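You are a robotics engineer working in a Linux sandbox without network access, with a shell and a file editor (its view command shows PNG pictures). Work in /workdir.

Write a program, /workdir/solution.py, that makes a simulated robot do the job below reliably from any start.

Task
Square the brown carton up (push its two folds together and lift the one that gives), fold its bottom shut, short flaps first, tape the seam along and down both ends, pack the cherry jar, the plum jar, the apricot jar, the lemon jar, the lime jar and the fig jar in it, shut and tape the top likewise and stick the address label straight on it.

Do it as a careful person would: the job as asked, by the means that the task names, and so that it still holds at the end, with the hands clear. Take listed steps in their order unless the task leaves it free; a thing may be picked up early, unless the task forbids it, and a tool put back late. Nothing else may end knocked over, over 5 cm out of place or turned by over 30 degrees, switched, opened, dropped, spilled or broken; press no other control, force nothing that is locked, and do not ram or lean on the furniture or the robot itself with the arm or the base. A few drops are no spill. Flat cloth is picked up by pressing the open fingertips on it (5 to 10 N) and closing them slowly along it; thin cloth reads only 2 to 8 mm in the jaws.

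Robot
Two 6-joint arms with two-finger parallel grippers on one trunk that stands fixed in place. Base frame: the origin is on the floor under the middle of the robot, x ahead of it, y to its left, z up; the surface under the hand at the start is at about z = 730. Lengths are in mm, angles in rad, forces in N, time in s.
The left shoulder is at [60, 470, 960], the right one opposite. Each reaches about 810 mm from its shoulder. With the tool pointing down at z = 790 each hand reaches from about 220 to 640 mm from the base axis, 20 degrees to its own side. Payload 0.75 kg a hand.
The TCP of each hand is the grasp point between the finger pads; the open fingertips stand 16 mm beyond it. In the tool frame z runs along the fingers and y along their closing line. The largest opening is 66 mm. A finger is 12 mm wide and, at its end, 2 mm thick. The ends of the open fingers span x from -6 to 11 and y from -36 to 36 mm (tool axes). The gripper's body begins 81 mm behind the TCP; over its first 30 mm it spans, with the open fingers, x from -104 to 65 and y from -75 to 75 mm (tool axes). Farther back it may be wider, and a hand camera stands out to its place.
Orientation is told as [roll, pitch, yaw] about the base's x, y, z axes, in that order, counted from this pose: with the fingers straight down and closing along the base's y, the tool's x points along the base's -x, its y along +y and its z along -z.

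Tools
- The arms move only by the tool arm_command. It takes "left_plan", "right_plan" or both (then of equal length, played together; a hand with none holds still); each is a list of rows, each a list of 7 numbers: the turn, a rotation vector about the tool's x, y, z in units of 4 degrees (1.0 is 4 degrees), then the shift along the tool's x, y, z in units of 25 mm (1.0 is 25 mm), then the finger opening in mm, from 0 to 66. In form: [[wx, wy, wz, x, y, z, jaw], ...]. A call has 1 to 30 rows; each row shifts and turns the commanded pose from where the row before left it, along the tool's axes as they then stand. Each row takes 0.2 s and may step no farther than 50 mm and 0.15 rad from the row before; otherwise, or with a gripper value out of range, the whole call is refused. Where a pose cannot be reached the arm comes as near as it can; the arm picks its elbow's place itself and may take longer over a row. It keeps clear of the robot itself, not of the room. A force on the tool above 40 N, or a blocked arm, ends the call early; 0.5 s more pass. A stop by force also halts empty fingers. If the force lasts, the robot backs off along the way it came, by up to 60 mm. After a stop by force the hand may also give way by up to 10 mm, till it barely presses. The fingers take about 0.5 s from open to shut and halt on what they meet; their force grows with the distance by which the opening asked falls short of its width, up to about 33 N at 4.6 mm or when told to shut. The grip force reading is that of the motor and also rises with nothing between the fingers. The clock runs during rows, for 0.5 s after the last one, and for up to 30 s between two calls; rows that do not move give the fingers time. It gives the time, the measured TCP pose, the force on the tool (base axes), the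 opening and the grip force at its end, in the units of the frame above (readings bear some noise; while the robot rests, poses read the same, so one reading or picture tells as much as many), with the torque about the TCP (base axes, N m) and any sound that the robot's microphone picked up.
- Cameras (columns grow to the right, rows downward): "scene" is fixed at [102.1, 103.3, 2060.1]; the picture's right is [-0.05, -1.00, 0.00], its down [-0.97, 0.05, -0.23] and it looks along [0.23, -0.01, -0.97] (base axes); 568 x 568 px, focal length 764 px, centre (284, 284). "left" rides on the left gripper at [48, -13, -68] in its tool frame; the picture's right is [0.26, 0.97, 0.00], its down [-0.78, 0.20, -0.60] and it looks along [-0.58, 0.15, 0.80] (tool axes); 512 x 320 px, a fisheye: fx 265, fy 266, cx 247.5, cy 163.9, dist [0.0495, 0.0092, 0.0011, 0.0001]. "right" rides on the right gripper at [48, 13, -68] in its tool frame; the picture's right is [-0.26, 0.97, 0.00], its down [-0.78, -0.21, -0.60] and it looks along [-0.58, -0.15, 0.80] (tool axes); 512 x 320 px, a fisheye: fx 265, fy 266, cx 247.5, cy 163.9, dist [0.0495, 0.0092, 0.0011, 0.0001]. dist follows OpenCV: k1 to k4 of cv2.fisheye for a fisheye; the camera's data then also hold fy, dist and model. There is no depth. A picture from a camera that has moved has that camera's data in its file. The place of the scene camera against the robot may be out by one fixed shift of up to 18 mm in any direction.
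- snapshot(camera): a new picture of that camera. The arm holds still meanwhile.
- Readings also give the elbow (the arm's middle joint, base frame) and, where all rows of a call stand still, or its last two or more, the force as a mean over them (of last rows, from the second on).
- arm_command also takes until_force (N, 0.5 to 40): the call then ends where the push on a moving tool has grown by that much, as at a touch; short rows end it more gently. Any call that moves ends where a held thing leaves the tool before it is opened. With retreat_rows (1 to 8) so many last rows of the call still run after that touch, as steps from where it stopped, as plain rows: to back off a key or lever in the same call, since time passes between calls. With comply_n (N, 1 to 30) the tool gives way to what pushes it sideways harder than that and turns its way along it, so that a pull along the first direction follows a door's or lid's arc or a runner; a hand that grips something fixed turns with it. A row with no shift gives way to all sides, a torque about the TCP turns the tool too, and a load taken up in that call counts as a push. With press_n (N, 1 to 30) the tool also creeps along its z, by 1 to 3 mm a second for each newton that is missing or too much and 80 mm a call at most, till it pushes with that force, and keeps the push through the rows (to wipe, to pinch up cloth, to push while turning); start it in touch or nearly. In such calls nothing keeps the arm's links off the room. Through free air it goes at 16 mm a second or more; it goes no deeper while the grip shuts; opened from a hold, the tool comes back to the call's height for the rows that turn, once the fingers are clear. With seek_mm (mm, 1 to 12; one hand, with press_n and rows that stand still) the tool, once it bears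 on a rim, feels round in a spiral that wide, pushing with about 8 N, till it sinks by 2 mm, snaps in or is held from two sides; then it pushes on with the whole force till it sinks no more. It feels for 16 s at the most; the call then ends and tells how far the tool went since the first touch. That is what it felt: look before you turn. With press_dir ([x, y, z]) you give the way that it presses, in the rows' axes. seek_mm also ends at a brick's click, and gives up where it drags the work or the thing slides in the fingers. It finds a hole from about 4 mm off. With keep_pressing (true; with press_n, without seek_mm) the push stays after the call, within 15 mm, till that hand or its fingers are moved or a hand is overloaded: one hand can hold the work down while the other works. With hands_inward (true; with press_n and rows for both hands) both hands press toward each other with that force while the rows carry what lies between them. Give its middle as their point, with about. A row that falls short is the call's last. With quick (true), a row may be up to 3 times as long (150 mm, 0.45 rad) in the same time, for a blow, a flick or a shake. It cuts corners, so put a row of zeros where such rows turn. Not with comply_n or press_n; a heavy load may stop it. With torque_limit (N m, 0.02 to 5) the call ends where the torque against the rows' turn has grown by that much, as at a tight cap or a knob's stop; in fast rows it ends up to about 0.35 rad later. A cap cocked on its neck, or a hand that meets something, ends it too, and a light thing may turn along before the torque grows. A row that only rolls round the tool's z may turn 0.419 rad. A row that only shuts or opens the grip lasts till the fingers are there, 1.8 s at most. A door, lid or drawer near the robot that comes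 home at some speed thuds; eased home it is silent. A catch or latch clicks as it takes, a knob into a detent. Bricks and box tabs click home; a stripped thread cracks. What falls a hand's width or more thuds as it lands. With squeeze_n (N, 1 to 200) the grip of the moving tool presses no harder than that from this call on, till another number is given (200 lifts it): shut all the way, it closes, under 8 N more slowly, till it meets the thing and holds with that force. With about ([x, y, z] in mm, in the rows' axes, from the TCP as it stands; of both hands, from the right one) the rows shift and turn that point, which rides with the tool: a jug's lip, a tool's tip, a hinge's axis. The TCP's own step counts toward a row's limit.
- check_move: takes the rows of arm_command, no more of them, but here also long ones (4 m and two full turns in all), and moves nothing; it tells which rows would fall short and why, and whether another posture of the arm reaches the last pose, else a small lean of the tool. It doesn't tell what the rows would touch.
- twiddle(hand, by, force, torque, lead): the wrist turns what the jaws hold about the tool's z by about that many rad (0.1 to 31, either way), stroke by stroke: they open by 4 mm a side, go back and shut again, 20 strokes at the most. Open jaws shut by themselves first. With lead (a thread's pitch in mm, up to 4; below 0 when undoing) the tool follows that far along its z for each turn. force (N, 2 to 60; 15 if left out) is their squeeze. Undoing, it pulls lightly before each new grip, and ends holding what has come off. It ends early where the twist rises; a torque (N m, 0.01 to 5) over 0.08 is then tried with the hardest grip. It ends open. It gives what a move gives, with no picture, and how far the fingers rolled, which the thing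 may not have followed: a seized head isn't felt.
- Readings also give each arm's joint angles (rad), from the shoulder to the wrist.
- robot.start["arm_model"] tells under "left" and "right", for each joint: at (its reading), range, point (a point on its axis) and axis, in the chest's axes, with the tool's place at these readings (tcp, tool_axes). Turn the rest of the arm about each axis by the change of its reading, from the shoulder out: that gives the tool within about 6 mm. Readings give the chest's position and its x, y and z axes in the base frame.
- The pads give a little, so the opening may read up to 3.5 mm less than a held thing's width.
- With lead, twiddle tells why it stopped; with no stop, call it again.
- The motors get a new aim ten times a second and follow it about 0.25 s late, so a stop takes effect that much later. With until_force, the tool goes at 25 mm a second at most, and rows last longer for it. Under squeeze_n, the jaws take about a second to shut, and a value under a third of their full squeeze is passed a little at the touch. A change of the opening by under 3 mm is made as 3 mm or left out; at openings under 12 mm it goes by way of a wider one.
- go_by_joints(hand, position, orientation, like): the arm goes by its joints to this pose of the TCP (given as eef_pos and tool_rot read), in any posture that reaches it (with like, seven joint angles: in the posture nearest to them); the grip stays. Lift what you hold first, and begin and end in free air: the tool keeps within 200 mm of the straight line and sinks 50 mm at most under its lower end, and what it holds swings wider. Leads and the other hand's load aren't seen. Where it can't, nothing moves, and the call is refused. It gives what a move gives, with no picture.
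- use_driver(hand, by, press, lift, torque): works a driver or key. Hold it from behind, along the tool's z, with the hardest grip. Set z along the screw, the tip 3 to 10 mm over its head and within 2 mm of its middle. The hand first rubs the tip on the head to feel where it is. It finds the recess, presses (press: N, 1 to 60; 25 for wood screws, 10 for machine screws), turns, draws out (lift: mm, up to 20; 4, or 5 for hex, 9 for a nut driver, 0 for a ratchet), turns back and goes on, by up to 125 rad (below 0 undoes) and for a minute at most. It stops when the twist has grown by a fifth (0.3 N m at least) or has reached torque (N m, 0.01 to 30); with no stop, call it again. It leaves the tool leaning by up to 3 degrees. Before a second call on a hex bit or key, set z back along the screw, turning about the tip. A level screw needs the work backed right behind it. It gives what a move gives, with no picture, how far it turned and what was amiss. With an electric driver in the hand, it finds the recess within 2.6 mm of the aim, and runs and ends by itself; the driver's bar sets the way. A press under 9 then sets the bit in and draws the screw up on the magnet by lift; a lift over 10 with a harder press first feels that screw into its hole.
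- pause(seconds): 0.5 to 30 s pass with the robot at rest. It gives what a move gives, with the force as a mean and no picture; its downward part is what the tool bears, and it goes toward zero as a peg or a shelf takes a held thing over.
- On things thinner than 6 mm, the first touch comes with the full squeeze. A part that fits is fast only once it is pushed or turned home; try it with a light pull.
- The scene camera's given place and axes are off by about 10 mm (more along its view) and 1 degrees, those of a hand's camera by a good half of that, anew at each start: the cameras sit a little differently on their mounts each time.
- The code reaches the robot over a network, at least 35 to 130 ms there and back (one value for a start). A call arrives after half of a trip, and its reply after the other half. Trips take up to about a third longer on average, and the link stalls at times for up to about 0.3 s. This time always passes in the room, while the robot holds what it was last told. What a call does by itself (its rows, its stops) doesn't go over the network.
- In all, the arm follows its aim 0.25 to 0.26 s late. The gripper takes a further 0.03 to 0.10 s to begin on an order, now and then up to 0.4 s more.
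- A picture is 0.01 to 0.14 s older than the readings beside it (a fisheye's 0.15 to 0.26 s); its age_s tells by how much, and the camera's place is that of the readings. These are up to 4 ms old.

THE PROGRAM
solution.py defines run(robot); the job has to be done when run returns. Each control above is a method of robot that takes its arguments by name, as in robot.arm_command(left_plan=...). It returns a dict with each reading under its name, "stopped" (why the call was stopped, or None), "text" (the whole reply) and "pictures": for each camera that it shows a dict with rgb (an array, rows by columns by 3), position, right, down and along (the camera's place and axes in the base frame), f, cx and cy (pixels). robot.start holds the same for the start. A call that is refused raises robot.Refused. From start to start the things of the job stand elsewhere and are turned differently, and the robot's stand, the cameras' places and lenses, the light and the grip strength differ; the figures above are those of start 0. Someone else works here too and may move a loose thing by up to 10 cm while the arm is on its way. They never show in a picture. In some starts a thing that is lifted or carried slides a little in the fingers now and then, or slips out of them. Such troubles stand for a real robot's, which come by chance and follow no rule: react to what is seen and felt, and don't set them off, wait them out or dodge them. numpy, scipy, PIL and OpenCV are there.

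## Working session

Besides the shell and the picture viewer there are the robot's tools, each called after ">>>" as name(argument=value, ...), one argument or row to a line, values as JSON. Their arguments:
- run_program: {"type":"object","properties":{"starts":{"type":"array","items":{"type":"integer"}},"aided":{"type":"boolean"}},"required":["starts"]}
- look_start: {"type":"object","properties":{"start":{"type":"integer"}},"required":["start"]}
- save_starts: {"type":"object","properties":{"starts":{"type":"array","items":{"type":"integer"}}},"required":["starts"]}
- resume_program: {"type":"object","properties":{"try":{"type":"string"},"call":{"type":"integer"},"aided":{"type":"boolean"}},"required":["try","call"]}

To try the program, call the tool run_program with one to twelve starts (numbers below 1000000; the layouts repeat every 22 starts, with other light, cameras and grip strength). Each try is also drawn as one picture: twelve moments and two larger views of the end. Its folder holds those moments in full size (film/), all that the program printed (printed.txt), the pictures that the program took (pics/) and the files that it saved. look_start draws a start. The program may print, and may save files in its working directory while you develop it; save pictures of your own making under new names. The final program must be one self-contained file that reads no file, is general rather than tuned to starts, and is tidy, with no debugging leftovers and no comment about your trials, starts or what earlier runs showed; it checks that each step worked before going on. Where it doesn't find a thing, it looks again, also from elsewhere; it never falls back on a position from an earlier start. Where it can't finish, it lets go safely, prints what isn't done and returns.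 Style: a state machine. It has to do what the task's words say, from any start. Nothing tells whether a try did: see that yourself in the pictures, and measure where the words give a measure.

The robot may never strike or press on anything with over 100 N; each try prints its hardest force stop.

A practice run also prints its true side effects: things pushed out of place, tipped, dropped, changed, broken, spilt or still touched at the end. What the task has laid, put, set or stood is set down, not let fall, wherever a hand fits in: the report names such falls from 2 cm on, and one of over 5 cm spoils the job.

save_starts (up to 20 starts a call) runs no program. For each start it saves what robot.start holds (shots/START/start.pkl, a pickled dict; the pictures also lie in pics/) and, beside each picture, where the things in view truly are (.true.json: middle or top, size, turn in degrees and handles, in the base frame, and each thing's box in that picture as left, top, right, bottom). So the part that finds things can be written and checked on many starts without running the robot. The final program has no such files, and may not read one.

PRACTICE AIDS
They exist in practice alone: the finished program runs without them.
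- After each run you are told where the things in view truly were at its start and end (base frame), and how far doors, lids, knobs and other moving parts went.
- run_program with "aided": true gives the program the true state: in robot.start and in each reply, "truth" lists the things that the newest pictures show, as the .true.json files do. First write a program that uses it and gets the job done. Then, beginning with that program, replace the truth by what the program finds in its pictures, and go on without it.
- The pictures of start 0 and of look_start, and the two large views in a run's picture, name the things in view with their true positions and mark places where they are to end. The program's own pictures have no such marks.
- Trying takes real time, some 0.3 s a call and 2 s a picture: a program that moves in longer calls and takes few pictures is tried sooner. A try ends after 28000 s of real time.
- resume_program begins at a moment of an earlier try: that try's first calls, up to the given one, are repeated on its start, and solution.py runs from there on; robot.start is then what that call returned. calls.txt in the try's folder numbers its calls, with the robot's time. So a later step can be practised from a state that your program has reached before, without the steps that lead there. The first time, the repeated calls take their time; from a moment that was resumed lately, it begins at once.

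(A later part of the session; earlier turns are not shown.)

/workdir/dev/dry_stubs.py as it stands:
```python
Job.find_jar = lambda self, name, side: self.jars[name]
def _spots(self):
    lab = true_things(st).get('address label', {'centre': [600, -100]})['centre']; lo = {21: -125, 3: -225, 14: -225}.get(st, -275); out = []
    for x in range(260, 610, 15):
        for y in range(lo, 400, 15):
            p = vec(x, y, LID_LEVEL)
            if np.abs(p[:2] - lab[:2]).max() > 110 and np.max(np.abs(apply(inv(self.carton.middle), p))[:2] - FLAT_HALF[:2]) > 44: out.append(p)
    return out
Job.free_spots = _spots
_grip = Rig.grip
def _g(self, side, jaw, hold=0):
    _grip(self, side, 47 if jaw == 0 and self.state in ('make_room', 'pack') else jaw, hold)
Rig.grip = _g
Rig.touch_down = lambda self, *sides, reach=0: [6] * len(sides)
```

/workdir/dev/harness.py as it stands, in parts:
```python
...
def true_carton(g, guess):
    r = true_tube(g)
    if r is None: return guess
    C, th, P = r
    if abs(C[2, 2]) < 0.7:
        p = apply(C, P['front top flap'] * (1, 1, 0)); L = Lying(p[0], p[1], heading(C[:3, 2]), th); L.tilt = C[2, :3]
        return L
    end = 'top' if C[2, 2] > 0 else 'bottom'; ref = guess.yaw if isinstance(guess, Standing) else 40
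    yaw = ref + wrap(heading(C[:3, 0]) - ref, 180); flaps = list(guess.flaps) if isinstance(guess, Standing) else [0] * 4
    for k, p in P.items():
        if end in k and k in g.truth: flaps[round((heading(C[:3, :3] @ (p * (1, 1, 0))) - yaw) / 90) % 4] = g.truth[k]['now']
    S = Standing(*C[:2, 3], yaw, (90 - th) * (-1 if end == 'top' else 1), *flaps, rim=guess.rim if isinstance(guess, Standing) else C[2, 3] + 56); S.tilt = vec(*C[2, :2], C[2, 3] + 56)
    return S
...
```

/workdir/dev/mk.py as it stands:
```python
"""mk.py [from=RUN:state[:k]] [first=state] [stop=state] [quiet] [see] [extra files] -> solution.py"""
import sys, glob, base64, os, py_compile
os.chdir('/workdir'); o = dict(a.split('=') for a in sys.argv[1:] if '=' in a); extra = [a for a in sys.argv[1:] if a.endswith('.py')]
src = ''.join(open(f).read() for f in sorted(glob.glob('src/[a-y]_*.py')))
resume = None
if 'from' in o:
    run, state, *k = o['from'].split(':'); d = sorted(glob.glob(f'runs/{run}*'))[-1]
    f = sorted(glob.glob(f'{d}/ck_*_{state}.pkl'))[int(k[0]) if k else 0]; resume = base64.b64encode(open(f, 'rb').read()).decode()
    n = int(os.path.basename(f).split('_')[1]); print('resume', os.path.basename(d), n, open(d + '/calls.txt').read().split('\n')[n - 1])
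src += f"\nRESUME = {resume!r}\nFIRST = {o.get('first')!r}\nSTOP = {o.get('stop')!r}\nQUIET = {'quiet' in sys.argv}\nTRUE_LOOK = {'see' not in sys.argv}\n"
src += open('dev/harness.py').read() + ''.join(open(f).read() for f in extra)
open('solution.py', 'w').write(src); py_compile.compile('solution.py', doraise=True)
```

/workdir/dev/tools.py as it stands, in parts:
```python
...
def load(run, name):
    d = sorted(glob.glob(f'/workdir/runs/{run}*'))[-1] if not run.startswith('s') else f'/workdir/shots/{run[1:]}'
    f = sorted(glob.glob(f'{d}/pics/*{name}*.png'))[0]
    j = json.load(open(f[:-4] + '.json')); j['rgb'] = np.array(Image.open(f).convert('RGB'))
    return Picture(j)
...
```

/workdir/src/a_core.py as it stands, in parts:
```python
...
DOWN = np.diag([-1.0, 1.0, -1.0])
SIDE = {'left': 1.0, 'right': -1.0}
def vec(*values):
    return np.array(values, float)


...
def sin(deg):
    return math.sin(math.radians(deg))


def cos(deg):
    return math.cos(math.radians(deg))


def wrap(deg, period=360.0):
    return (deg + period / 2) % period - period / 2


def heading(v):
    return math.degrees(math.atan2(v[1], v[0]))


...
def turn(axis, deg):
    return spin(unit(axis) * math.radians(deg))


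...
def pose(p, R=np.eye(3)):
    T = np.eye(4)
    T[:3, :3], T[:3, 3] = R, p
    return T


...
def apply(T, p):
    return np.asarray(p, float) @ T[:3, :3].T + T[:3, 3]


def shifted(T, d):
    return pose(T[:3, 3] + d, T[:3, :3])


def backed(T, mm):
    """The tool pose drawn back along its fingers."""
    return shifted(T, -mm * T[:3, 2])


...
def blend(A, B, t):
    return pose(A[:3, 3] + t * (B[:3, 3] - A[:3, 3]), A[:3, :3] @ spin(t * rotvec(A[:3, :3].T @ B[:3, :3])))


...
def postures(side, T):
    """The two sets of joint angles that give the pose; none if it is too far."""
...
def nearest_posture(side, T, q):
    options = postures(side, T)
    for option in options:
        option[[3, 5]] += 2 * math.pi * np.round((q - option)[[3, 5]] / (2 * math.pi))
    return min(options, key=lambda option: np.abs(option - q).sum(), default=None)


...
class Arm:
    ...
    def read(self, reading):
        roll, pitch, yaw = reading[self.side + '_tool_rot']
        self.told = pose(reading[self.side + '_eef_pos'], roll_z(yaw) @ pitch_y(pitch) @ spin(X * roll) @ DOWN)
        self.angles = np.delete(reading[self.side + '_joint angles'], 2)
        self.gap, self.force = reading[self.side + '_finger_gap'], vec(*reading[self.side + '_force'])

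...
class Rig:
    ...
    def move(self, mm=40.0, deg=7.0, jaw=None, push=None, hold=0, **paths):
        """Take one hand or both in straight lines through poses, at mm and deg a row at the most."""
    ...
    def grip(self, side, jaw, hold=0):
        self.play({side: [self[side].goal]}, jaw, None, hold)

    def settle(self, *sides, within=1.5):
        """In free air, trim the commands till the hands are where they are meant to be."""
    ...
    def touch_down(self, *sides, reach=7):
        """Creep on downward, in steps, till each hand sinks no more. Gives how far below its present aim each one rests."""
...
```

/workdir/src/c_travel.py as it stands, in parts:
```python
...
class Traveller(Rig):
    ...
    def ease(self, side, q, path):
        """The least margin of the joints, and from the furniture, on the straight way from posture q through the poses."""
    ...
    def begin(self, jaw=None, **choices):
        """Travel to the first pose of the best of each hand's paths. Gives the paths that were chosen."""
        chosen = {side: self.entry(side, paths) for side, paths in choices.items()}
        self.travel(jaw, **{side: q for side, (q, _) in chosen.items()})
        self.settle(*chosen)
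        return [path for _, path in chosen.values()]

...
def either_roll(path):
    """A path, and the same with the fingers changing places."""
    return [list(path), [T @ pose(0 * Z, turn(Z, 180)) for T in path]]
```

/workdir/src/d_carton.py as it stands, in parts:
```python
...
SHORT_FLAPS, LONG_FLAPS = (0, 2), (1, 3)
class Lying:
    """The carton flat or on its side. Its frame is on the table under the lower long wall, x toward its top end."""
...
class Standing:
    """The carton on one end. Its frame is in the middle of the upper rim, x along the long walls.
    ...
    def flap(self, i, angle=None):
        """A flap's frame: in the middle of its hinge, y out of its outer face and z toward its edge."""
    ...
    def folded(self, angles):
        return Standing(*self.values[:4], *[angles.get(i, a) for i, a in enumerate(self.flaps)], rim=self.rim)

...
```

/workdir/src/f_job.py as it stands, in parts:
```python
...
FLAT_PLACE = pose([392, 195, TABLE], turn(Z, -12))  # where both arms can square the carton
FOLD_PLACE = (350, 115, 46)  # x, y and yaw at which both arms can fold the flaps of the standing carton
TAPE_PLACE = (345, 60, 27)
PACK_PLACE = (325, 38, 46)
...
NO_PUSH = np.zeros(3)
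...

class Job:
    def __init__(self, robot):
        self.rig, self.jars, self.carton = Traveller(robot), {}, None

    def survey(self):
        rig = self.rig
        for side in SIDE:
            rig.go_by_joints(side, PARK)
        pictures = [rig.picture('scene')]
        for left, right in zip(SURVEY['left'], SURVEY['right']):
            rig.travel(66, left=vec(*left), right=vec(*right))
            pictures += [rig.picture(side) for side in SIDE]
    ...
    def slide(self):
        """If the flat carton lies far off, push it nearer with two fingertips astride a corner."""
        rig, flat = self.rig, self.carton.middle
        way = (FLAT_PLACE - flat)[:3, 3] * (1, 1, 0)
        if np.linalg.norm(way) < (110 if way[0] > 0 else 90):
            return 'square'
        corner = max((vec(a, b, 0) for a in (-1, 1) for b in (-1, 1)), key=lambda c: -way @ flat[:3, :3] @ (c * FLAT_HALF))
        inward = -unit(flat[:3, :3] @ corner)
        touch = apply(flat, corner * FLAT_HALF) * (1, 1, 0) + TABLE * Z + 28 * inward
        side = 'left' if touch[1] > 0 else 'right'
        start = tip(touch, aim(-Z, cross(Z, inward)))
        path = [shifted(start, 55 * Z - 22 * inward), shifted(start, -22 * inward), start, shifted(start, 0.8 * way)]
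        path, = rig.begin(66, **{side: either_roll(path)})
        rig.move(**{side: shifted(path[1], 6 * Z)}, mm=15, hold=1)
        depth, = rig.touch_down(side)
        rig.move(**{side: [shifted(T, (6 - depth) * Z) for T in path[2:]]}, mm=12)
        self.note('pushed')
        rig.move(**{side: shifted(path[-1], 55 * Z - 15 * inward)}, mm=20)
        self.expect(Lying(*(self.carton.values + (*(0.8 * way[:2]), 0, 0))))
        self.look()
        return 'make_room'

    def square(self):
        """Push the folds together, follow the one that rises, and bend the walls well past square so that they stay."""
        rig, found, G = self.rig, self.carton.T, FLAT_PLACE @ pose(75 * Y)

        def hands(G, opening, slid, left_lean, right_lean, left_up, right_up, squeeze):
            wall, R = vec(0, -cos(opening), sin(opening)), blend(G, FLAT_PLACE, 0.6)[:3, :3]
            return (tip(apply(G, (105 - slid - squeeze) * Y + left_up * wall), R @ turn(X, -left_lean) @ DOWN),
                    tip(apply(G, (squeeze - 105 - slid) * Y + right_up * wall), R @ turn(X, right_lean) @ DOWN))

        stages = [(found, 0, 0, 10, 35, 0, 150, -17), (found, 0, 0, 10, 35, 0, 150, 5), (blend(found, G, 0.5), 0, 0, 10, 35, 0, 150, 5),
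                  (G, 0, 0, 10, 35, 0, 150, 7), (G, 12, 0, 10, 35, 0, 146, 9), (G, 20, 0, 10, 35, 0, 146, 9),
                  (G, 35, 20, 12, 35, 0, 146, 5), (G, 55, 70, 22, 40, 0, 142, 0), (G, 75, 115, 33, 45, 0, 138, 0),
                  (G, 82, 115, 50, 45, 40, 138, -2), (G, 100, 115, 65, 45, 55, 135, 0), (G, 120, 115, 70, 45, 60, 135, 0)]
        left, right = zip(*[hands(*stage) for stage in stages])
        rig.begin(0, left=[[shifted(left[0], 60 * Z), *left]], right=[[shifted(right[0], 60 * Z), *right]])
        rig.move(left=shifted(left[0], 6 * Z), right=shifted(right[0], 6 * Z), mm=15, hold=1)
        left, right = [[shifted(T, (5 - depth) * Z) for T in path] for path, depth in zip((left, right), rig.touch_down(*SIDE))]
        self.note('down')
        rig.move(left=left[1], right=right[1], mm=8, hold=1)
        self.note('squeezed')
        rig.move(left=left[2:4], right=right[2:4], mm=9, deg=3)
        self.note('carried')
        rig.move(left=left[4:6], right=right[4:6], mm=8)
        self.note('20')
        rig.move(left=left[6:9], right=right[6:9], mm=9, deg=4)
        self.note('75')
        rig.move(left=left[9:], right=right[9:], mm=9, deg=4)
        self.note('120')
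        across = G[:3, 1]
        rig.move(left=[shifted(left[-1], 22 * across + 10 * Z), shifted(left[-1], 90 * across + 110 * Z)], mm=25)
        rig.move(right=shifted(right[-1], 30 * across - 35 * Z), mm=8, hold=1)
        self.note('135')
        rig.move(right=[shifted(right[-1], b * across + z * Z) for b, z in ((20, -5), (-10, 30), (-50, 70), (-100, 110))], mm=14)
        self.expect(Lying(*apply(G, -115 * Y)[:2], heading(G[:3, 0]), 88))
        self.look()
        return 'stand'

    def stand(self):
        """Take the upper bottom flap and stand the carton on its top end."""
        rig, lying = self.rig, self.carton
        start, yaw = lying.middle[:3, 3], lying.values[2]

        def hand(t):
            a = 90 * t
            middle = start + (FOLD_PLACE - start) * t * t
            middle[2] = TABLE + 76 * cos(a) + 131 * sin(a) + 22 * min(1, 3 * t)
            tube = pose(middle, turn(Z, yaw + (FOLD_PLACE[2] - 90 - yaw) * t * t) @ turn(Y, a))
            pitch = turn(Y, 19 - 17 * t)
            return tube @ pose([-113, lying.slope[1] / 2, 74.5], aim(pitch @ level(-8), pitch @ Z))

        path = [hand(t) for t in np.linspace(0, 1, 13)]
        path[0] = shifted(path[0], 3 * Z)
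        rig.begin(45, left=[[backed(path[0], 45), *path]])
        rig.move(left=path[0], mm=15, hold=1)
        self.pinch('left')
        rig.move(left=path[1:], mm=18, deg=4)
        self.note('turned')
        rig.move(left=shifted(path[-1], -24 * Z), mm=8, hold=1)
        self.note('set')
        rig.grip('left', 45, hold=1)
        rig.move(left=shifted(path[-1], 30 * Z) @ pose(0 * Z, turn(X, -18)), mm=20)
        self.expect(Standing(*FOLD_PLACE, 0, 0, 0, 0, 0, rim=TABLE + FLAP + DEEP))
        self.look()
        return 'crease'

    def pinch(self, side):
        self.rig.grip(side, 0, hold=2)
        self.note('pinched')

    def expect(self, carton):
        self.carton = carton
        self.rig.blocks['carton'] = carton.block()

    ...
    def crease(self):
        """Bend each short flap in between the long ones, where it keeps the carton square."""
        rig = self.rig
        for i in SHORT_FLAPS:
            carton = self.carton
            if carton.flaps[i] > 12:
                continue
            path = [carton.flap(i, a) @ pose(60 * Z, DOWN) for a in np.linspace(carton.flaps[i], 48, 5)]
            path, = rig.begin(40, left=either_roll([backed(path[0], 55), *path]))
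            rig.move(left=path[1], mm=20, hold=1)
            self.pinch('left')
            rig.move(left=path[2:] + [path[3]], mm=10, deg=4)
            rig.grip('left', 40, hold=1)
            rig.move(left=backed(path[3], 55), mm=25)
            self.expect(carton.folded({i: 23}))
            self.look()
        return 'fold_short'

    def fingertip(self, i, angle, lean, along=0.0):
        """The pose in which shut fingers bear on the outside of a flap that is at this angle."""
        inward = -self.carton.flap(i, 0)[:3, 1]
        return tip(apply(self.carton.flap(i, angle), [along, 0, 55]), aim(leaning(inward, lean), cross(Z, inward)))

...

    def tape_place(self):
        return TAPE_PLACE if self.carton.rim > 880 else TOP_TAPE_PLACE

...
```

>>> resume_program(
  try="042_start0",
  call=41,
  aided=true,
)

```text
start 0: the program ran to its end; ended at 151 s after 79 calls; force stops 2, the hardest at 46 N; side effects: pc carton back is still touched; picture: runs/050_start0/film.png
truly, at the start (base frame, mm): cherry jar middle [352.0, -91.0, 753.0], turned 42.0 degrees; brown carton inside top [357.0, 255.0, 808.0], turned -90.0 degrees; plum jar middle [296.0, -181.0, 753.0], turned 144.0 degrees; apricot jar middle [512.0, -121.0, 753.0], turned -179.0 degrees; lemon jar middle [577.0, 97.0, 753.0], turned -28.0 degrees; lime jar middle [504.0, -38.0, 753.0], turned -81.0 degrees; fig jar middle [438.0, -191.0, 753.0], turned 176.0 degrees; address label middle [624.0, -114.0, 805.0], turned -76.0 degrees; brown carton back wall middle [406.0, 105.0, 741.0], turned to 178.0 degrees (shut 90.0, open 0.0); brown carton back bottom flap middle [312.0, 105.0, 741.0], turned to 0.0 degrees (shut 90.0, open 0.0); brown carton right wall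 middle [406.0, 75.0, 734.0], turned to 2.0 degrees (shut 90.0, open 0.0); brown carton right bottom flap middle [316.0, 75.0, 734.0], turned to -0.0 degrees (shut 90.0, open 0.0); brown carton back top flap middle [500.0, 105.0, 741.0], turned to 0.0 degrees (shut 90.0, open 0.0); brown carton left wall middle [407.0, 285.0, 738.0], turned to 2.0 degrees (shut 90.0, open 0.0); brown carton front bottom flap middle [313.0, 255.0, 732.0], turned to 0.0 degrees (shut 90.0, open 0.0); brown carton left bottom flap middle [317.0, 285.0, 738.0], turned to 0.0 degrees (shut 90.0, open 0.0)
truly, at the end (base frame, mm): cherry jar middle [281.0, -117.0, 753.0], turned 42.0 degrees; brown carton inside top [234.0, 189.0, 810.0], turned -62.0 degrees; plum jar middle [296.0, -181.0, 753.0], turned 144.0 degrees; apricot jar middle [512.0, -121.0, 753.0], turned -179.0 degrees; lemon jar middle [577.0, 97.0, 753.0], turned -28.0 degrees; lime jar middle [507.0, -58.0, 753.0], turned -83.0 degrees; fig jar middle [438.0, -191.0, 753.0], turned 176.0 degrees; address label middle [624.0, -114.0, 805.0], turned -76.0 degrees; brown carton left top flap middle [344.0, 280.0, 739.0], turned to 0.1 degrees (shut 90.0, open 0.0); brown carton right wall middle [362.0, 52.0, 738.0], turned to 2.0 degrees (shut 90.0, open 0.0); brown carton front top flap middle [361.0, 256.0, 733.0], turned to 0.3 degrees (shut 90.0, open 0.0); brown carton back wall middle [348.0, 79.0, 744.0], turned to 178.0 degrees (shut 90.0, open 0.0); brown carton left wall middle [264.0, 238.0, 739.0], turned to 2.0 degrees (shut 90.0, open 0.0); brown carton right bottom flap middle [283.0, 11.0, 738.0], turned to 0.2 degrees (shut 90.0, open 0.0); brown carton back bottom flap middle [265.0, 35.0, 744.0],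 turned to 0.0 degrees (shut 90.0, open 0.0); brown carton back top flap middle [431.0, 123.0, 743.0], turned to 0.0 degrees (shut 90.0, open 0.0)
truly, parts that move: brown carton back wall turns from 90 (shut) to 0 (open) degrees: 178 at the start, 177.3 to 178 on the way, 178 at the end; brown carton back bottom flap turns from 90 (shut) to 0 (open) degrees: 0 at the start, 0 to 0 on the way, 0 at the end; brown carton right wall turns from 90 (shut) to 0 (open) degrees: 2 at the start, 2 to 2 on the way, 2 at the end; brown carton right bottom flap turns from 90 (shut) to 0 (open) degrees: -0 at the start, -0 to 0.2 on the way, 0.2 at the end; brown carton back top flap turns from 90 (shut) to 0 (open) degrees: 0 at the start, 0 to 0 on the way, 0 at the end; brown carton left wall turns from 90 (shut) to 0 (open) degrees: 2 at the start, 2 to 2.7 on the way, 2 at the end; brown carton front bottom flap turns from 90 (shut) to 0 (open) degrees: 0 at the start, 0 to 0.1 on the way, 0.1 at the end; brown carton left bottom flap turns from 90 (shut) to 0 (open) degrees: 0 at the start, 0 to 0 on the way, 0 at the end
square @41
10 28 gap 14.8 h 8.8 d [ 4.2 -0. ] F2,-0 th2.0 t0 g15; F1,4 th2.0 t0 g15; F3,7 th2.0 t0 g15;
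10 28 gap 16.8 h 9.8 d [4.1 3.3] F10,10 th2.0 t1 g16; F2,2 th2.0 t0 g17; F3,4 th2.0 t0 g17;
10 35 gap 12.4 h 9.4 d [ 4.4 -0.4] F7,5 th2.0 t1 g13; F12,12 th2.0 t2 g14; F17,18 th2.7 t2 g14;
10 22 gap 20.0 h 9.0 d [4.3 2.9] F12,9 th2.0 t1 g19; F18,16 th2.0 t2 g18; F22,24 th2.0 t3 g17;
10 28 gap 13.2 h 8.1 d [4.3 3.1] F16,14 th2.0 t0 g11; F22,23 th2.0 t1 g10; F28,28 th2.0 t1 g10;
18 28 gap 15.2 h 9.0 d [4.4 3.1]  note: ['stopped in row 3 (left hand): the force on the tool passed its limit at 46 N (the readings are from after the stop); the commanded pose is now the mea']
a move was cut short: stopped in row 3 (left hand): the force on the tool passed its limit at 46 N (the readings are from after the stop); the commanded pose is now the measured one
  note: ['stopped in row 2 (left hand): the force on the tool passed its limit at 46 N (the readings are from after the stop); the commanded pose is now the mea']
TROUBLE a move was cut short: stopped in row 2 (left hand): the force on the tool passed its limit at 46 N (the readings are from after the stop); the commanded pose is now the measured one [1401, 1392, 380, 404]
  [151] at L e[0,0,0] 0d F[-1,2,9] g0 R e[0,-1,0] 0d F[1,1,-1] g15 L[279,215,28,2] t[-0.02,1.0,-0.01]
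```

```bash
cd /workdir; python3 - <<'E'
s=open('src/f_job.py').read()
a=s.index("    def square(self):"); b=s.index("        across = G[:3, 1]")
s=s[:a]+'''    def square(self):
        """Push the folds together, follow the one that rises, and bend the walls well past square so that they stay.

        The flat carton buckles only if it is pushed between its two layers. So each hand stands on the table,
        leaning such that one corner of a fingertip is as high as the middle of its fold.
        """
        rig, found, G = self.rig, self.carton.T, FLAT_PLACE @ pose(-40 * Y)
        gap = (15, 17, 13)[self.tries % 3]
        corners = vec(6, 0, 16), vec(0, gap / 2 + 2, 16)

        def hands(way, opening, squeeze, left_lean, right_lean, roll=90, left_up=0, right_up=150, lift=0):
            wall, F, R = vec(0, -cos(opening), sin(opening)), blend(found, G, way), blend(found, G, max(way, 0.3))[:3, :3]
            points = (106 - squeeze) * Y + left_up * wall + (2.5 + lift) * Z, (squeeze - 105) * Y + right_up * wall + 9 * Z
            axes = R @ turn(X, -left_lean) @ turn(Z, roll) @ DOWN, R @ turn(X, right_lean) @ DOWN
            return [pose(apply(F, p) - A @ corner, A) for p, A, corner in zip(points, axes, (corners[0] * (roll / 90, 1, 1), corners[1]))]

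        stages = [(0, 0, -17, 11, 28), (0, 0, 5, 11, 28), (0, 5.5, 10, 11, 28), (0, 7.5, 19, 11, 28), (0, 15, 17, 11, 28),
                  (0, 30, 14, 11, 30, 90, 0, 148, 3), (0.5, 55, 8, 15, 38, 90, 0, 146, 6), (1, 75, 3, 26, 45, 90, 0, 143, 6),
                  (1, 80, -3, 36, 45, 30, 25, 141), (1, 84, -2, 50, 45, 0, 40, 141), (1, 100, 0, 65, 45, 0, 55, 140),
                  (1, 120, 0, 70, 45, 0, 60, 140)]
        left, right = zip(*[hands(*stage) for stage in stages])
        rig.begin({'left': 0, 'right': gap}, left=[[shifted(left[0], 60 * Z), *left]], right=[[shifted(right[0], 60 * Z), *right]])
        rig.move(left=shifted(left[0], 6 * Z), right=shifted(right[0], 6 * Z), mm=15, hold=1)
        left, right = [[shifted(T, (5.7 - depth) * Z) for T in path] for path, depth in zip((left, right), rig.touch_down(*SIDE))]
        self.note('down')

        def span():
            return np.linalg.norm(apply(rig['left'].at, corners[0]) - apply(rig['right'].at, corners[1]))

        rig.move(left=left[1], right=right[1], mm=8, hold=1)
        flat = span()
        rig.move(left=left[2:4], right=right[2:4], mm=4, hold=2)
        self.note(f'squeezed {flat:.0f} {span():.0f}')
        rig.move(left=left[4:6], right=right[4:6], mm=7, hold=1)
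        self.note(f'30 {span():.0f}')
        rig.move(left=left[6:8], right=right[6:8], mm=9, deg=4)
        self.note('75')
        rig.move(left=left[8:10], right=right[8:10], mm=9, deg=7)
        self.note('84')
        rig.move(left=left[10:], right=right[10:], mm=9, deg=4)
        self.note('120')
'''+s[b:]
s=s.replace("self.expect(Lying(*apply(G, -115 * Y)[:2], heading(G[:3, 0]), 88))","self.expect(Lying(*G[:2, 3], heading(G[:3, 0]), 88))")
s=s.replace("rig.move(**{side: [shifted(T, (6 - depth) * Z) for T in path[2:]]}, mm=12)","rig.move(**{side: [shifted(T, (8 - depth) * Z) for T in path[2:]]}, mm=12)")
s=s.replace("class Job:\n","class Job:\n    tries = 0\n\n")
open('src/f_job.py','w').write(s)
E
python3 dev/mk.py stop=crease; for s in 0 3 5 9; do timeout 100 python3 dev/dry.py $s | grep -E "^square|TROUBLE|^stand"; done; python3 dev/mk.py from=042:slide first=square stop=fold_long
```

```text
square @33
stand @45
square       left=0.36 room=10 right=0.30 arms=150 t=79
stand        left=0.36 room=-1 arms=252 t=100
square @49
stand @61
square       left=0.36 room=10 right=0.22 arms=150 t=109
stand        left=0.36 room=-1 arms=252 t=129
square @49
stand @61
square       left=0.36 room=10 right=0.23 arms=150 t=107
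stand        left=0.36 room=-1 arms=252 t=127
square @41
stand @53
square       left=0.36 room=10 right=0.30 arms=150 t=93
stand        left=0.36 room=-1 arms=252 t=114
resume 042_start0 41 41 58.4 s snapshot
```

>>> resume_program(
  try="042_start0",
  call=41,
  aided=true,
)

```text
start 0: the program ran to its end; ended at 71 s after 9 calls; force stops 1, the hardest at 40 N; side effects: none; picture: runs/051_start0/film.png
truly, at the start (base frame, mm): cherry jar middle [352.0, -91.0, 753.0], turned 42.0 degrees; brown carton inside top [357.0, 255.0, 808.0], turned -90.0 degrees; plum jar middle [296.0, -181.0, 753.0], turned 144.0 degrees; apricot jar middle [512.0, -121.0, 753.0], turned -179.0 degrees; lemon jar middle [577.0, 97.0, 753.0], turned -28.0 degrees; lime jar middle [504.0, -38.0, 753.0], turned -81.0 degrees; fig jar middle [438.0, -191.0, 753.0], turned 176.0 degrees; address label middle [624.0, -114.0, 805.0], turned -76.0 degrees; brown carton back wall middle [406.0, 105.0, 741.0], turned to 178.0 degrees (shut 90.0, open 0.0); brown carton back bottom flap middle [312.0, 105.0, 741.0], turned to 0.0 degrees (shut 90.0, open 0.0); brown carton right wall middle [406.0, 75.0, 734.0], turned to 2.0 degrees (shut 90.0, open 0.0); brown carton right bottom flap middle [316.0, 75.0, 734.0], turned to -0.0 degrees (shut 90.0, open 0.0); brown carton back top flap middle [500.0, 105.0, 741.0], turned to 0.0 degrees (shut 90.0, open 0.0); brown carton left wall middle [407.0, 285.0, 738.0], turned to 2.0 degrees (shut 90.0, open 0.0); brown carton front bottom flap middle [313.0, 255.0, 732.0], turned to 0.0 degrees (shut 90.0, open 0.0); brown carton left bottom flap middle [317.0, 285.0, 738.0], turned to 0.0 degrees (shut 90.0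, open 0.0)
truly, at the end (base frame, mm): cherry jar middle [281.0, -117.0, 753.0], turned 42.0 degrees; brown carton inside top [357.0, 258.0, 808.0], turned -91.0 degrees; plum jar middle [296.0, -181.0, 753.0], turned 144.0 degrees; apricot jar middle [512.0, -121.0, 753.0], turned -179.0 degrees; lemon jar middle [577.0, 97.0, 753.0], turned -28.0 degrees; lime jar middle [504.0, -38.0, 753.0], turned -81.0 degrees; fig jar middle [438.0, -191.0, 753.0], turned 176.0 degrees; address label middle [624.0, -114.0, 805.0], turned -76.0 degrees; red tape gun middle [409.0, 472.0, 759.0], turned -2.0 degrees; brown carton right wall middle [405.0, 77.0, 734.0], turned to 2.0 degrees (shut 90.0, open 0.0); brown carton left wall middle [407.0, 288.0, 738.0], turned to 2.0 degrees (shut 90.0, open 0.0); brown carton back wall middle [406.0, 108.0, 741.0], turned to 178.0 degrees (shut 90.0, open 0.0); brown carton left top flap middle [497.0, 287.0, 738.0], turned to 0.0 degrees (shut 90.0, open 0.0); brown carton right bottom flap middle [315.0, 79.0, 734.0], turned to -0.0 degrees (shut 90.0, open 0.0); brown carton left bottom flap middle [317.0, 289.0, 738.0], turned to 0.0 degrees (shut 90.0, open 0.0); brown carton back top flap middle [499.0, 107.0, 741.0], turned to 0.0 degrees (shut 90.0, open 0.0)
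truly, parts that move: brown carton back wall turns from 90 (shut) to 0 (open) degrees: 178 at the start, 178 to 178 on the way, 178 at the end; brown carton back bottom flap turns from 90 (shut) to 0 (open) degrees: 0 at the start, 0 to 0 on the way, 0 at the end; brown carton right wall turns from 90 (shut) to 0 (open) degrees: 2 at the start, 2 to 2 on the way, 2 at the end; brown carton right bottom flap turns from 90 (shut) to 0 (open) degrees: -0 at the start, -0 to -0 on the way, -0 at the end; brown carton back top flap turns from 90 (shut) to 0 (open) degrees: 0 at the start, 0 to 0 on the way, 0 at the end; brown carton left wall turns from 90 (shut) to 0 (open) degrees: 2 at the start, 2 to 2 on the way, 2 at the end; brown carton front bottom flap turns from 90 (shut) to 0 (open) degrees: 0 at the start, 0 to 0 on the way, 0 at the end; brown carton left bottom flap turns from 90 (shut) to 0 (open) degrees: 0 at the start, 0 to 0 on the way, 0 at the end
square @41
  [69] down L e[-4,1,3] 1d F[-6,3,13] g0 R e[-1,3,5] 1d F[-4,-6,6] g15 L[408,258,0,2] t[-0.01,1.0,-0.0]
  note: ['stopped in row 4 (left hand): the force on the tool passed its limit at 40 N (the readings are from after the stop); the commanded pose is now the mea']
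TROUBLE a move was cut short: stopped in row 4 (left hand): the force on the tool passed its limit at 40 N (the readings are from after the stop); the commanded pose is now the measured one [1039, 380, 404]
  [71] at L e[0,0,0] 0d F[-1,0,-1] g0 R e[0,0,0] 0d F[6,9,1] g14 L[408,261,-1,2] t[-0.01,1.0,-0.0]
```

```bash
cd /workdir; python3 - <<'E'
s=open('src/f_job.py').read()
a=s.index("        stages = [(0, 0, -17"); b=s.index("        rig.move(left=left[8:10]")
s=s[:a]+'''        stages = [(0, 0, -17, 11, 28), (0, 0, -9, 11, 28), (0, 0, 4, 11, 28), (0, 3, 3, 11, 28, 90, 0, 150, 1), (0, 15, 3, 11, 28, 90, 0, 150, 3),
                  (0, 30, 3, 11, 30, 90, 0, 148, 5), (0.5, 55, 3, 15, 38, 90, 0, 146, 6), (1, 75, 3, 26, 45, 90, 0, 143, 6),
                  (1, 80, -3, 36, 45, 30, 25, 141), (1, 84, -2, 50, 45, 0, 40, 141), (1, 100, 0, 65, 45, 0, 55, 140),
                  (1, 120, 0, 70, 45, 0, 60, 140)]
        left, right = zip(*[hands(*stage) for stage in stages])
        rig.begin({'left': 0, 'right': gap}, left=[[shifted(left[0], 60 * Z), *left]], right=[[shifted(right[0], 60 * Z), *right]])
        rig.move(left=shifted(left[0], 6 * Z), right=shifted(right[0], 6 * Z), mm=15, hold=1)
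        left, right = [[shifted(T, (7.2 - depth) * Z) for T in path] for path, depth in zip((left, right), rig.touch_down(*SIDE))]
        self.note('down')

        def span():
            return np.linalg.norm(apply(rig['left'].at, corners[0]) - apply(rig['right'].at, corners[1]))

        def squeeze(force):
            return {side: -SIDE[side] * force * found[:3, 1] for side in SIDE}

        rig.move(left=[shifted(left[0], 3 * Z), left[1]], right=[shifted(right[0], 3 * Z), right[1]], mm=8, hold=1)
        rig.settle(*SIDE, within=0.8)
        self.note('near')
        rig.move(left=left[2], right=right[2], mm=5, hold=1)
        flat = span()
        self.note('touch')
        rig.move(left=[left[3]] * 4, right=[right[3]] * 4, push=squeeze(20), hold=2)
        self.note(f'squeezed {flat:.0f} {span():.0f}')
        rig.move(left=left[4:6], right=right[4:6], mm=7, push=squeeze(12), hold=1)
        self.note(f'30 {span():.0f}')
        rig.move(left=left[6:8], right=right[6:8], mm=9, deg=4, push=NO_PUSH)
        self.note('75')
'''+s[b:]
s=s.replace("gap = (15, 17, 13)[self.tries % 3]","gap = (13, 16, 10)[self.tries % 3]")
s=s.replace("right_up * wall + 9 * Z","right_up * wall + (gap + 4) * sin(28) * Z")
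open('src/f_job.py','w').write(s)
E
python3 dev/mk.py from=042:slide first=square stop=fold_long
```

```text
resume 042_start0 41 41 58.4 s snapshot
```

>>> resume_program(
  try="042_start0",
  call=41,
  aided=true,
)

```text
start 0: the program ran to its end; ended at 143 s after 48 calls; force stops 0; side effects: none; picture: runs/052_start0/film.png
truly, at the start (base frame, mm): cherry jar middle [352.0, -91.0, 753.0], turned 42.0 degrees; brown carton inside top [357.0, 255.0, 808.0], turned -90.0 degrees; plum jar middle [296.0, -181.0, 753.0], turned 144.0 degrees; apricot jar middle [512.0, -121.0, 753.0], turned -179.0 degrees; lemon jar middle [577.0, 97.0, 753.0], turned -28.0 degrees; lime jar middle [504.0, -38.0, 753.0], turned -81.0 degrees; fig jar middle [438.0, -191.0, 753.0], turned 176.0 degrees; address label middle [624.0, -114.0, 805.0], turned -76.0 degrees; brown carton back wall middle [406.0, 105.0, 741.0], turned to 178.0 degrees (shut 90.0, open 0.0); brown carton back bottom flap middle [312.0, 105.0, 741.0], turned to 0.0 degrees (shut 90.0, open 0.0); brown carton right wall middle [406.0, 75.0, 734.0], turned to 2.0 degrees (shut 90.0, open 0.0); brown carton right bottom flap middle [316.0, 75.0, 734.0], turned to -0.0 degrees (shut 90.0, open 0.0); brown carton back top flap middle [500.0, 105.0, 741.0], turned to 0.0 degrees (shut 90.0, open 0.0); brown carton left wall middle [407.0, 285.0, 738.0], turned to 2.0 degrees (shut 90.0, open 0.0); brown carton front bottom flap middle [313.0, 255.0, 732.0], turned to 0.0 degrees (shut 90.0, open 0.0); brown carton left bottom flap middle [317.0, 285.0, 738.0], turned to 0.0 degrees (shut 90.0, open 0.0)
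truly, at the end (base frame, mm): brown carton middle [324.0, 138.0, 861.0], turned -115.0 degrees; cherry jar middle [281.0, -117.0, 753.0], turned 42.0 degrees; brown carton inside top [394.0, 106.0, 911.0], turned -115.0 degrees; plum jar middle [296.0, -181.0, 753.0], turned 144.0 degrees; apricot jar middle [512.0, -121.0, 753.0], turned -179.0 degrees; lemon jar middle [577.0, 97.0, 753.0], turned -28.0 degrees; lime jar middle [504.0, -38.0, 753.0], turned -81.0 degrees; fig jar middle [438.0, -191.0, 753.0], turned 176.0 degrees; address label middle [624.0, -114.0, 805.0], turned -76.0 degrees; brown carton front bottom flap middle [324.0, 138.0, 955.0], turned to -1.4 degrees (shut 90.0, open 0.0); brown carton left bottom flap middle [429.0, 185.0, 950.0], turned to 17.4 degrees (shut 90.0, open 0.0); brown carton left wall middle [435.0, 194.0, 861.0], turned to 83.2 degrees (shut 90.0, open 0.0); growing cup middle [295.0, -335.0, 752.0], turned -90.0 degrees; chives name plate middle [280.0, -435.0, 754.0], turned -90.0 degrees; growing cup middle [385.0, -335.0, 752.0], turned -90.0 degrees; brown carton back bottom flap middle [456.0, 57.0, 955.0], turned to -0.4 degrees (shut 90.0, open 0.0)
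truly, parts that move: brown carton back wall turns from 90 (shut) to 0 (open) degrees: 178 at the start, 45 to 178 on the way, 96.8 at the end; brown carton back bottom flap turns from 90 (shut) to 0 (open) degrees: 0 at the start, -9.4 to 0 on the way, -0.4 at the end; brown carton right wall turns from 90 (shut) to 0 (open) degrees: 2 at the start, 2 to 83.2 on the way, 83.2 at the end; brown carton right bottom flap turns from 90 (shut) to 0 (open) degrees: -0 at the start, -0 to -0 on the way, -0 at the end; brown carton back top flap turns from 90 (shut) to 0 (open) degrees: 0 at the start, 0 to 0.3 on the way, 0.3 at the end; brown carton left wall turns from 90 (shut) to 0 (open) degrees: 2 at the start, 2 to 135 on the way, 83.2 at the end; brown carton front bottom flap turns from 90 (shut) to 0 (open) degrees: 0 at the start, -1.5 to 0.2 on the way, -1.4 at the end; brown carton left bottom flap turns from 90 (shut) to 0 (open) degrees: 0 at the start, 0 to 23.7 on the way, 17.4 at the end
square @41
  [71] down L e[-6,-2,3] 1d F[-9,3,14] g0 R e[4,1,8] 1d F[-5,-6,7] g13 L[408,259,0,2] t[-0.01,1.0,0.0]
  [75] near L e[-1,1,0] 0d F[2,-1,2] g0 R e[0,0,0] 1d F[6,5,-4] g13 L[408,258,0,2] t[-0.01,1.0,-0.0]
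  [77] touch L e[1,4,-1] 1d F[-6,8,6] g0 R e[1,-4,-2] 0d F[-7,-13,5] g12 L[410,259,-1,2] t[0.02,1.0,0.0]
  [79] squeezed 362 360 L e[1,1,-2] 1d F[-2,18,-2] g0 R e[-1,-4,-4] 1d F[5,-13,-4] g10 L[410,257,-1,4] t[0.01,1.0,-0.0]
  [82] 30 344 L e[2,1,0] 1d F[2,12,-5] g0 R e[3,1,10] 1d F[0,-12,3] g12 L[412,256,-1,39] t[0.04,1.0,0.01]
  [85] 75 L e[1,3,-2] 1d F[-3,5,1] g0 R e[0,-2,3] 1d F[3,3,0] g13 L[384,157,-12,78] t[0.05,1.0,0.0]
  [88] 84 L e[-1,1,-3] 0d F[-4,1,1] g0 R e[-2,0,4] 1d F[-5,-7,3] g13 L[382,158,-13,92] t[0.17,0.99,0.0]
  [91] 120 L e[-3,-1,-3] 1d F[-4,0,3] g0 R e[2,1,7] 1d F[-4,-6,3] g13 L[384,159,-13,117] t[-0.0,1.0,-0.0]
  [95] 135 L e[-1,1,-2] 1d F[0,0,-3] g0 R e[2,3,15] 2d F[-5,-10,9] g12 L[384,158,-12,135] t[0.0,1.0,-0.0]
  [102] look L[391,182,-12,80] t[-0.0,1.0,0.01]
stand @65
  [114] pinched L e[2,-7,8] 2d F[1,-4,12] g4 L[392,183,-13,76] t[0.0,1.0,0.01]
  [119] turned L e[6,3,-1] 2d F[-8,8,-6] g2 S[363,122,46,14,0,0,0,-2] t[0.03,0.04,938.12]
  [120] set L e[7,2,3] 2d F[8,-8,6] g2 S[362,123,45,14,0,0,0,0] t[0.03,0.01,919.88]
  [126] look S[364,125,45,14,0,0,0,0] t[0.0,0.0,916.99]
crease @77
  [134] pinched L e[-1,0,-1] 0d F[-3,1,3] g2 S[404,95,73,16,4,0,0,0] t[-0.08,-0.04,926.66]
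  [143] look S[392,102,65,7,17,-1,0,0] t[0.0,0.0,916.88]
TROUBLE the left hand has no way to work at [ 347.    6. 1028.] [1113, 769, 709]
  [143] at S[392,102,65,7,17,-1,0,0] t[0.0,0.0,916.88]
```

```bash
cd /workdir
python3 - <<'E'
s=open('dev/harness.py').read()
s=s.replace("(90 - th) * (-1 if end == 'top' else 1), *flaps","wrap(heading(C[:3, :3] @ P['back wall']) - yaw - 90, 180), *flaps")
open('dev/harness.py','w').write(s)
s=open('src/f_job.py').read()
s=s.replace("path[0] = shifted(path[0], 3 * Z)","path[0], path[1] = shifted(path[0], 13 * Z), shifted(path[1], 5 * Z)")
open('src/f_job.py','w').write(s)
E
python3 dev/mk.py from=052:stand stop=fetch_gun
```

```text
resume 052_start0 65 65 102.4 s snapshot
```

>>> resume_program(
  try="052_start0",
  call=65,
  aided=true,
)

```text
start 0: the program ran to its end; ended at 159 s after 35 calls; force stops 0; side effects: none; picture: runs/053_start0/film.png
truly, at the start (base frame, mm): cherry jar middle [352.0, -91.0, 753.0], turned 42.0 degrees; brown carton inside top [357.0, 255.0, 808.0], turned -90.0 degrees; plum jar middle [296.0, -181.0, 753.0], turned 144.0 degrees; apricot jar middle [512.0, -121.0, 753.0], turned -179.0 degrees; lemon jar middle [577.0, 97.0, 753.0], turned -28.0 degrees; lime jar middle [504.0, -38.0, 753.0], turned -81.0 degrees; fig jar middle [438.0, -191.0, 753.0], turned 176.0 degrees; address label middle [624.0, -114.0, 805.0], turned -76.0 degrees; brown carton back wall middle [406.0, 105.0, 741.0], turned to 178.0 degrees (shut 90.0, open 0.0); brown carton back bottom flap middle [312.0, 105.0, 741.0], turned to 0.0 degrees (shut 90.0, open 0.0); brown carton right wall middle [406.0, 75.0, 734.0], turned to 2.0 degrees (shut 90.0, open 0.0); brown carton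 right bottom flap middle [316.0, 75.0, 734.0], turned to -0.0 degrees (shut 90.0, open 0.0); brown carton back top flap middle [500.0, 105.0, 741.0], turned to 0.0 degrees (shut 90.0, open 0.0); brown carton left wall middle [407.0, 285.0, 738.0], turned to 2.0 degrees (shut 90.0, open 0.0); brown carton front bottom flap middle [313.0, 255.0, 732.0], turned to 0.0 degrees (shut 90.0, open 0.0); brown carton left bottom flap middle [317.0, 285.0, 738.0], turned to 0.0 degrees (shut 90.0, open 0.0)
truly, at the end (base frame, mm): brown carton middle [316.0, 194.0, 861.0], turned -144.0 degrees; cherry jar middle [281.0, -117.0, 753.0], turned 42.0 degrees; brown carton inside top [362.0, 133.0, 911.0], turned -144.0 degrees; plum jar middle [296.0, -181.0, 753.0], turned 144.0 degrees; apricot jar middle [512.0, -121.0, 753.0], turned -179.0 degrees; lemon jar middle [577.0, 97.0, 753.0], turned -28.0 degrees; lime jar middle [504.0, -38.0, 753.0], turned -81.0 degrees; fig jar middle [438.0, -191.0, 753.0], turned 176.0 degrees; address label middle [624.0, -114.0, 805.0], turned -76.0 degrees; brown carton front bottom flap middle [316.0, 195.0, 955.0], turned to -1.4 degrees (shut 90.0, open 0.0); brown carton left bottom flap middle [430.0, 185.0, 950.0], turned to 17.4 degrees (shut 90.0, open 0.0); brown carton right bottom flap middle [278.0, 70.0, 950.0], turned to 18.0 degrees (shut 90.0, open 0.0); brown carton left wall middle [440.0, 190.0, 861.0], turned to 82.2 degrees (shut 90.0, open 0.0); growing cup middle [295.0, -335.0, 752.0], turned -90.0 degrees; chives name plate middle [280.0, -435.0, 754.0], turned -90.0 degrees; brown carton back bottom flap middle [391.0, 59.0, 955.0], turned to -1.5 degrees (shut 90.0, open 0.0)
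truly, parts that move: brown carton back wall turns from 90 (shut) to 0 (open) degrees: 178 at the start, 45 to 178 on the way, 97.8 at the end; brown carton back bottom flap turns from 90 (shut) to 0 (open) degrees: 0 at the start, -11.5 to 0 on the way, -1.5 at the end; brown carton right wall turns from 90 (shut) to 0 (open) degrees: 2 at the start, 2 to 82.4 on the way, 82.2 at the end; brown carton right bottom flap turns from 90 (shut) to 0 (open) degrees: -0 at the start, -0 to 23.6 on the way, 18 at the end; brown carton back top flap turns from 90 (shut) to 0 (open) degrees: 0 at the start, 0 to 0.3 on the way, 0.3 at the end; brown carton left wall turns from 90 (shut) to 0 (open) degrees: 2 at the start, 2 to 135 on the way, 82.2 at the end; brown carton front bottom flap turns from 90 (shut) to 0 (open) degrees: 0 at the start, -1.5 to 0.1 on the way, -1.4 at the end; brown carton left bottom flap turns from 90 (shut) to 0 (open) degrees: 0 at the start, 0 to 23.6 on the way, 17.4 at the end
stand @65
  [113] pinched L e[1,-2,0] 1d F[-2,1,4] g3 L[394,188,-13,75] t[0.0,1.0,0.01]
  [119] turned L e[3,3,-7] 1d F[-8,10,-4] g2 S[358,124,46,-15,0,0,0,-2] t[0.01,0.01,930.46]
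  [120] set L e[4,3,4] 2d F[9,-7,10] g2 S[359,123,45,-15,0,0,0,0] t[0.0,0.0,917.89]
  [126] look S[358,125,45,-15,0,0,0,0] t[0.0,0.01,917.03]
crease @77
  [134] pinched L e[-4,-2,1] 1d F[-1,2,3] g2 S[357,123,45,-16,1,0,0,0] t[0.01,0.01,916.92]
  [142] look S[349,133,38,-9,18,-1,0,0] t[0.0,0.0,916.95]
  [150] pinched L e[-1,1,-4] 1d F[0,-1,9] g2 S[349,132,38,-9,18,-1,1,0] t[-0.01,0.0,916.98]
  [159] look S[355,131,36,-8,17,-1,18,-2] t[0.0,0.0,916.95]
fold_short @99
TROUBLE the left hand has no way to work at [ 457.  203. 1029.] [1134, 769, 709]
  [159] at S[355,131,36,-8,17,-1,18,-2] t[0.0,0.0,916.95]
```

```bash
cd /workdir; cat > dev/env.py <<'E'
import sys, glob, pickle
exec(''.join(open(f).read() for f in sorted(glob.glob('/workdir/src/[a-y]_*.py'))))
np.set_printoptions(precision=2, suppress=True, linewidth=170)
class _R: start = pickle.load(open('/workdir/shots/0/start.pkl', 'rb'))
job = Job(_R); rig = job.rig
def best(side, paths):
    return max([rig.ease(side, q, p) for p in paths for q in postures(side, p[0])] + [-1])
def limits(side, path):
    q = postures(side, path[0]); 
    if not q: return 'far'
    q = q[0]; out = [q]
    for T in path[1:]:
        q = nearest_posture(side, T, q)
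        if q is None: return 'far'
        out.append(q)
    return np.min(out, 0), np.max(out, 0)
E
cat > dev/s5.py <<'E'
exec(open('/workdir/dev/env.py').read())
for x, y in ((350, 115), (370, 130), (330, 100)):
  for yaw in (30, 36, 42, 48, 54, 60):
    job.carton = c = Standing(x, y, yaw, 0, 17, 0, 17, 0, rim=917)
    sweep = [(a, 45) for a in np.linspace(-8, 70, 6)] + [(90, 42), (120, 36), (140, 33), (155, 30)]
    t = f'{x} {y} {yaw}'
    for side, i in zip(SIDE, SHORT_FLAPS):
        path = [job.fingertip(i, *s) for s in sweep]; path = [shifted(path[0], 50 * Z)] + path
        t += f' {side} {best(side, [path]):.2f}'
        if x == 350 and yaw in (36, 54): t += str(limits(side, path))
    print(t)
E
python3 dev/s5.py
```

```text
350 115 30 left -0.01 right 0.35
350 115 36 left 0.17(array([ 0.37,  0.62,  0.76,  0.47,  1.44, -2.14]), array([ 0.51,  0.73,  1.32,  0.73,  2.03, -1.93])) right 0.35(array([ 1.28,  0.28,  1.36, -0.79,  0.7 ,  0.93]), array([ 1.4 ,  0.6 ,  1.6 , -0.46,  0.87,  1.23]))
350 115 42 left 0.30 right 0.35
350 115 48 left 0.35 right 0.35
350 115 54 left 0.35(array([ 0.3 ,  0.4 ,  1.32,  0.56,  1.2 , -2.01]), array([ 0.47,  0.47,  1.62,  0.78,  1.69, -1.91])) right 0.35(array([ 1.18,  0.15,  1.5 , -0.49,  0.41,  0.39]), array([ 1.22,  0.52,  1.79, -0.21,  0.58,  0.65]))
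350 115 60 left 0.35 right 0.35
370 130 30 left -1.00 right 0.35
370 130 36 left 0.09 right 0.35
370 130 42 left 0.23 right 0.35
370 130 48 left 0.35 right 0.35
370 130 54 left 0.35 right 0.35
370 130 60 left 0.35 right 0.35
330 100 30 left 0.10 right 0.35
330 100 36 left 0.24 right 0.35
330 100 42 left 0.35 right 0.35
330 100 48 left 0.35 right 0.35
330 100 54 left 0.35 right 0.35
330 100 60 left 0.35 right 0.35
```

```bash
cd /workdir; python3 - <<'E'
s=open('src/f_job.py').read()
s=s.replace("""            path = [carton.flap(i, a) @ pose(60 * Z, DOWN) for a in np.linspace(carton.flaps[i], 48, 5)]
            path, = rig.begin(40, left=either_roll([backed(path[0], 55), *path]))
            rig.move(left=path[1], mm=20, hold=1)
            self.pinch('left')
            rig.move(left=path[2:] + [path[3]], mm=10, deg=4)
            rig.grip('left', 40, hold=1)
            rig.move(left=backed(path[3], 55), mm=25)
            self.expect(carton.folded({i: 23}))
""","""            placed = Standing(*self.fold_place(), carton.skew / 2, *carton.flaps, rim=carton.rim)
            flaps = [carton.flap(i)] + [placed.flap(i, a) for a in (carton.flaps[i], 16, 32, 48, 35, 21)]
            path = [flap @ pose(60 * Z, DOWN) for flap in flaps]
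            path, = rig.begin(40, left=either_roll([backed(path[0], 55), *path, backed(path[-1], 55)]))
            rig.move(left=path[1], mm=20, hold=1)
            self.pinch('left')
            rig.move(left=path[2:-1], mm=12, deg=4)
            rig.grip('left', 40, hold=1)
            rig.move(left=path[-1], mm=25)
            self.expect(placed.folded({i: 20}))
""")
s=s.replace("    def tape_place(self):","""    def fold_place(self):
        return FOLD_PLACE if self.carton.rim > 880 else PACK_PLACE

    def tape_place(self):""")
s=s.replace("FOLD_PLACE = (350, 115, 46)","FOLD_PLACE = (350, 115, 48)")
open('src/f_job.py','w').write(s)
E
python3 dev/mk.py from=053:crease stop=fetch_gun
```

```text
resume 053_start0 77 77 126.3 s snapshot
```

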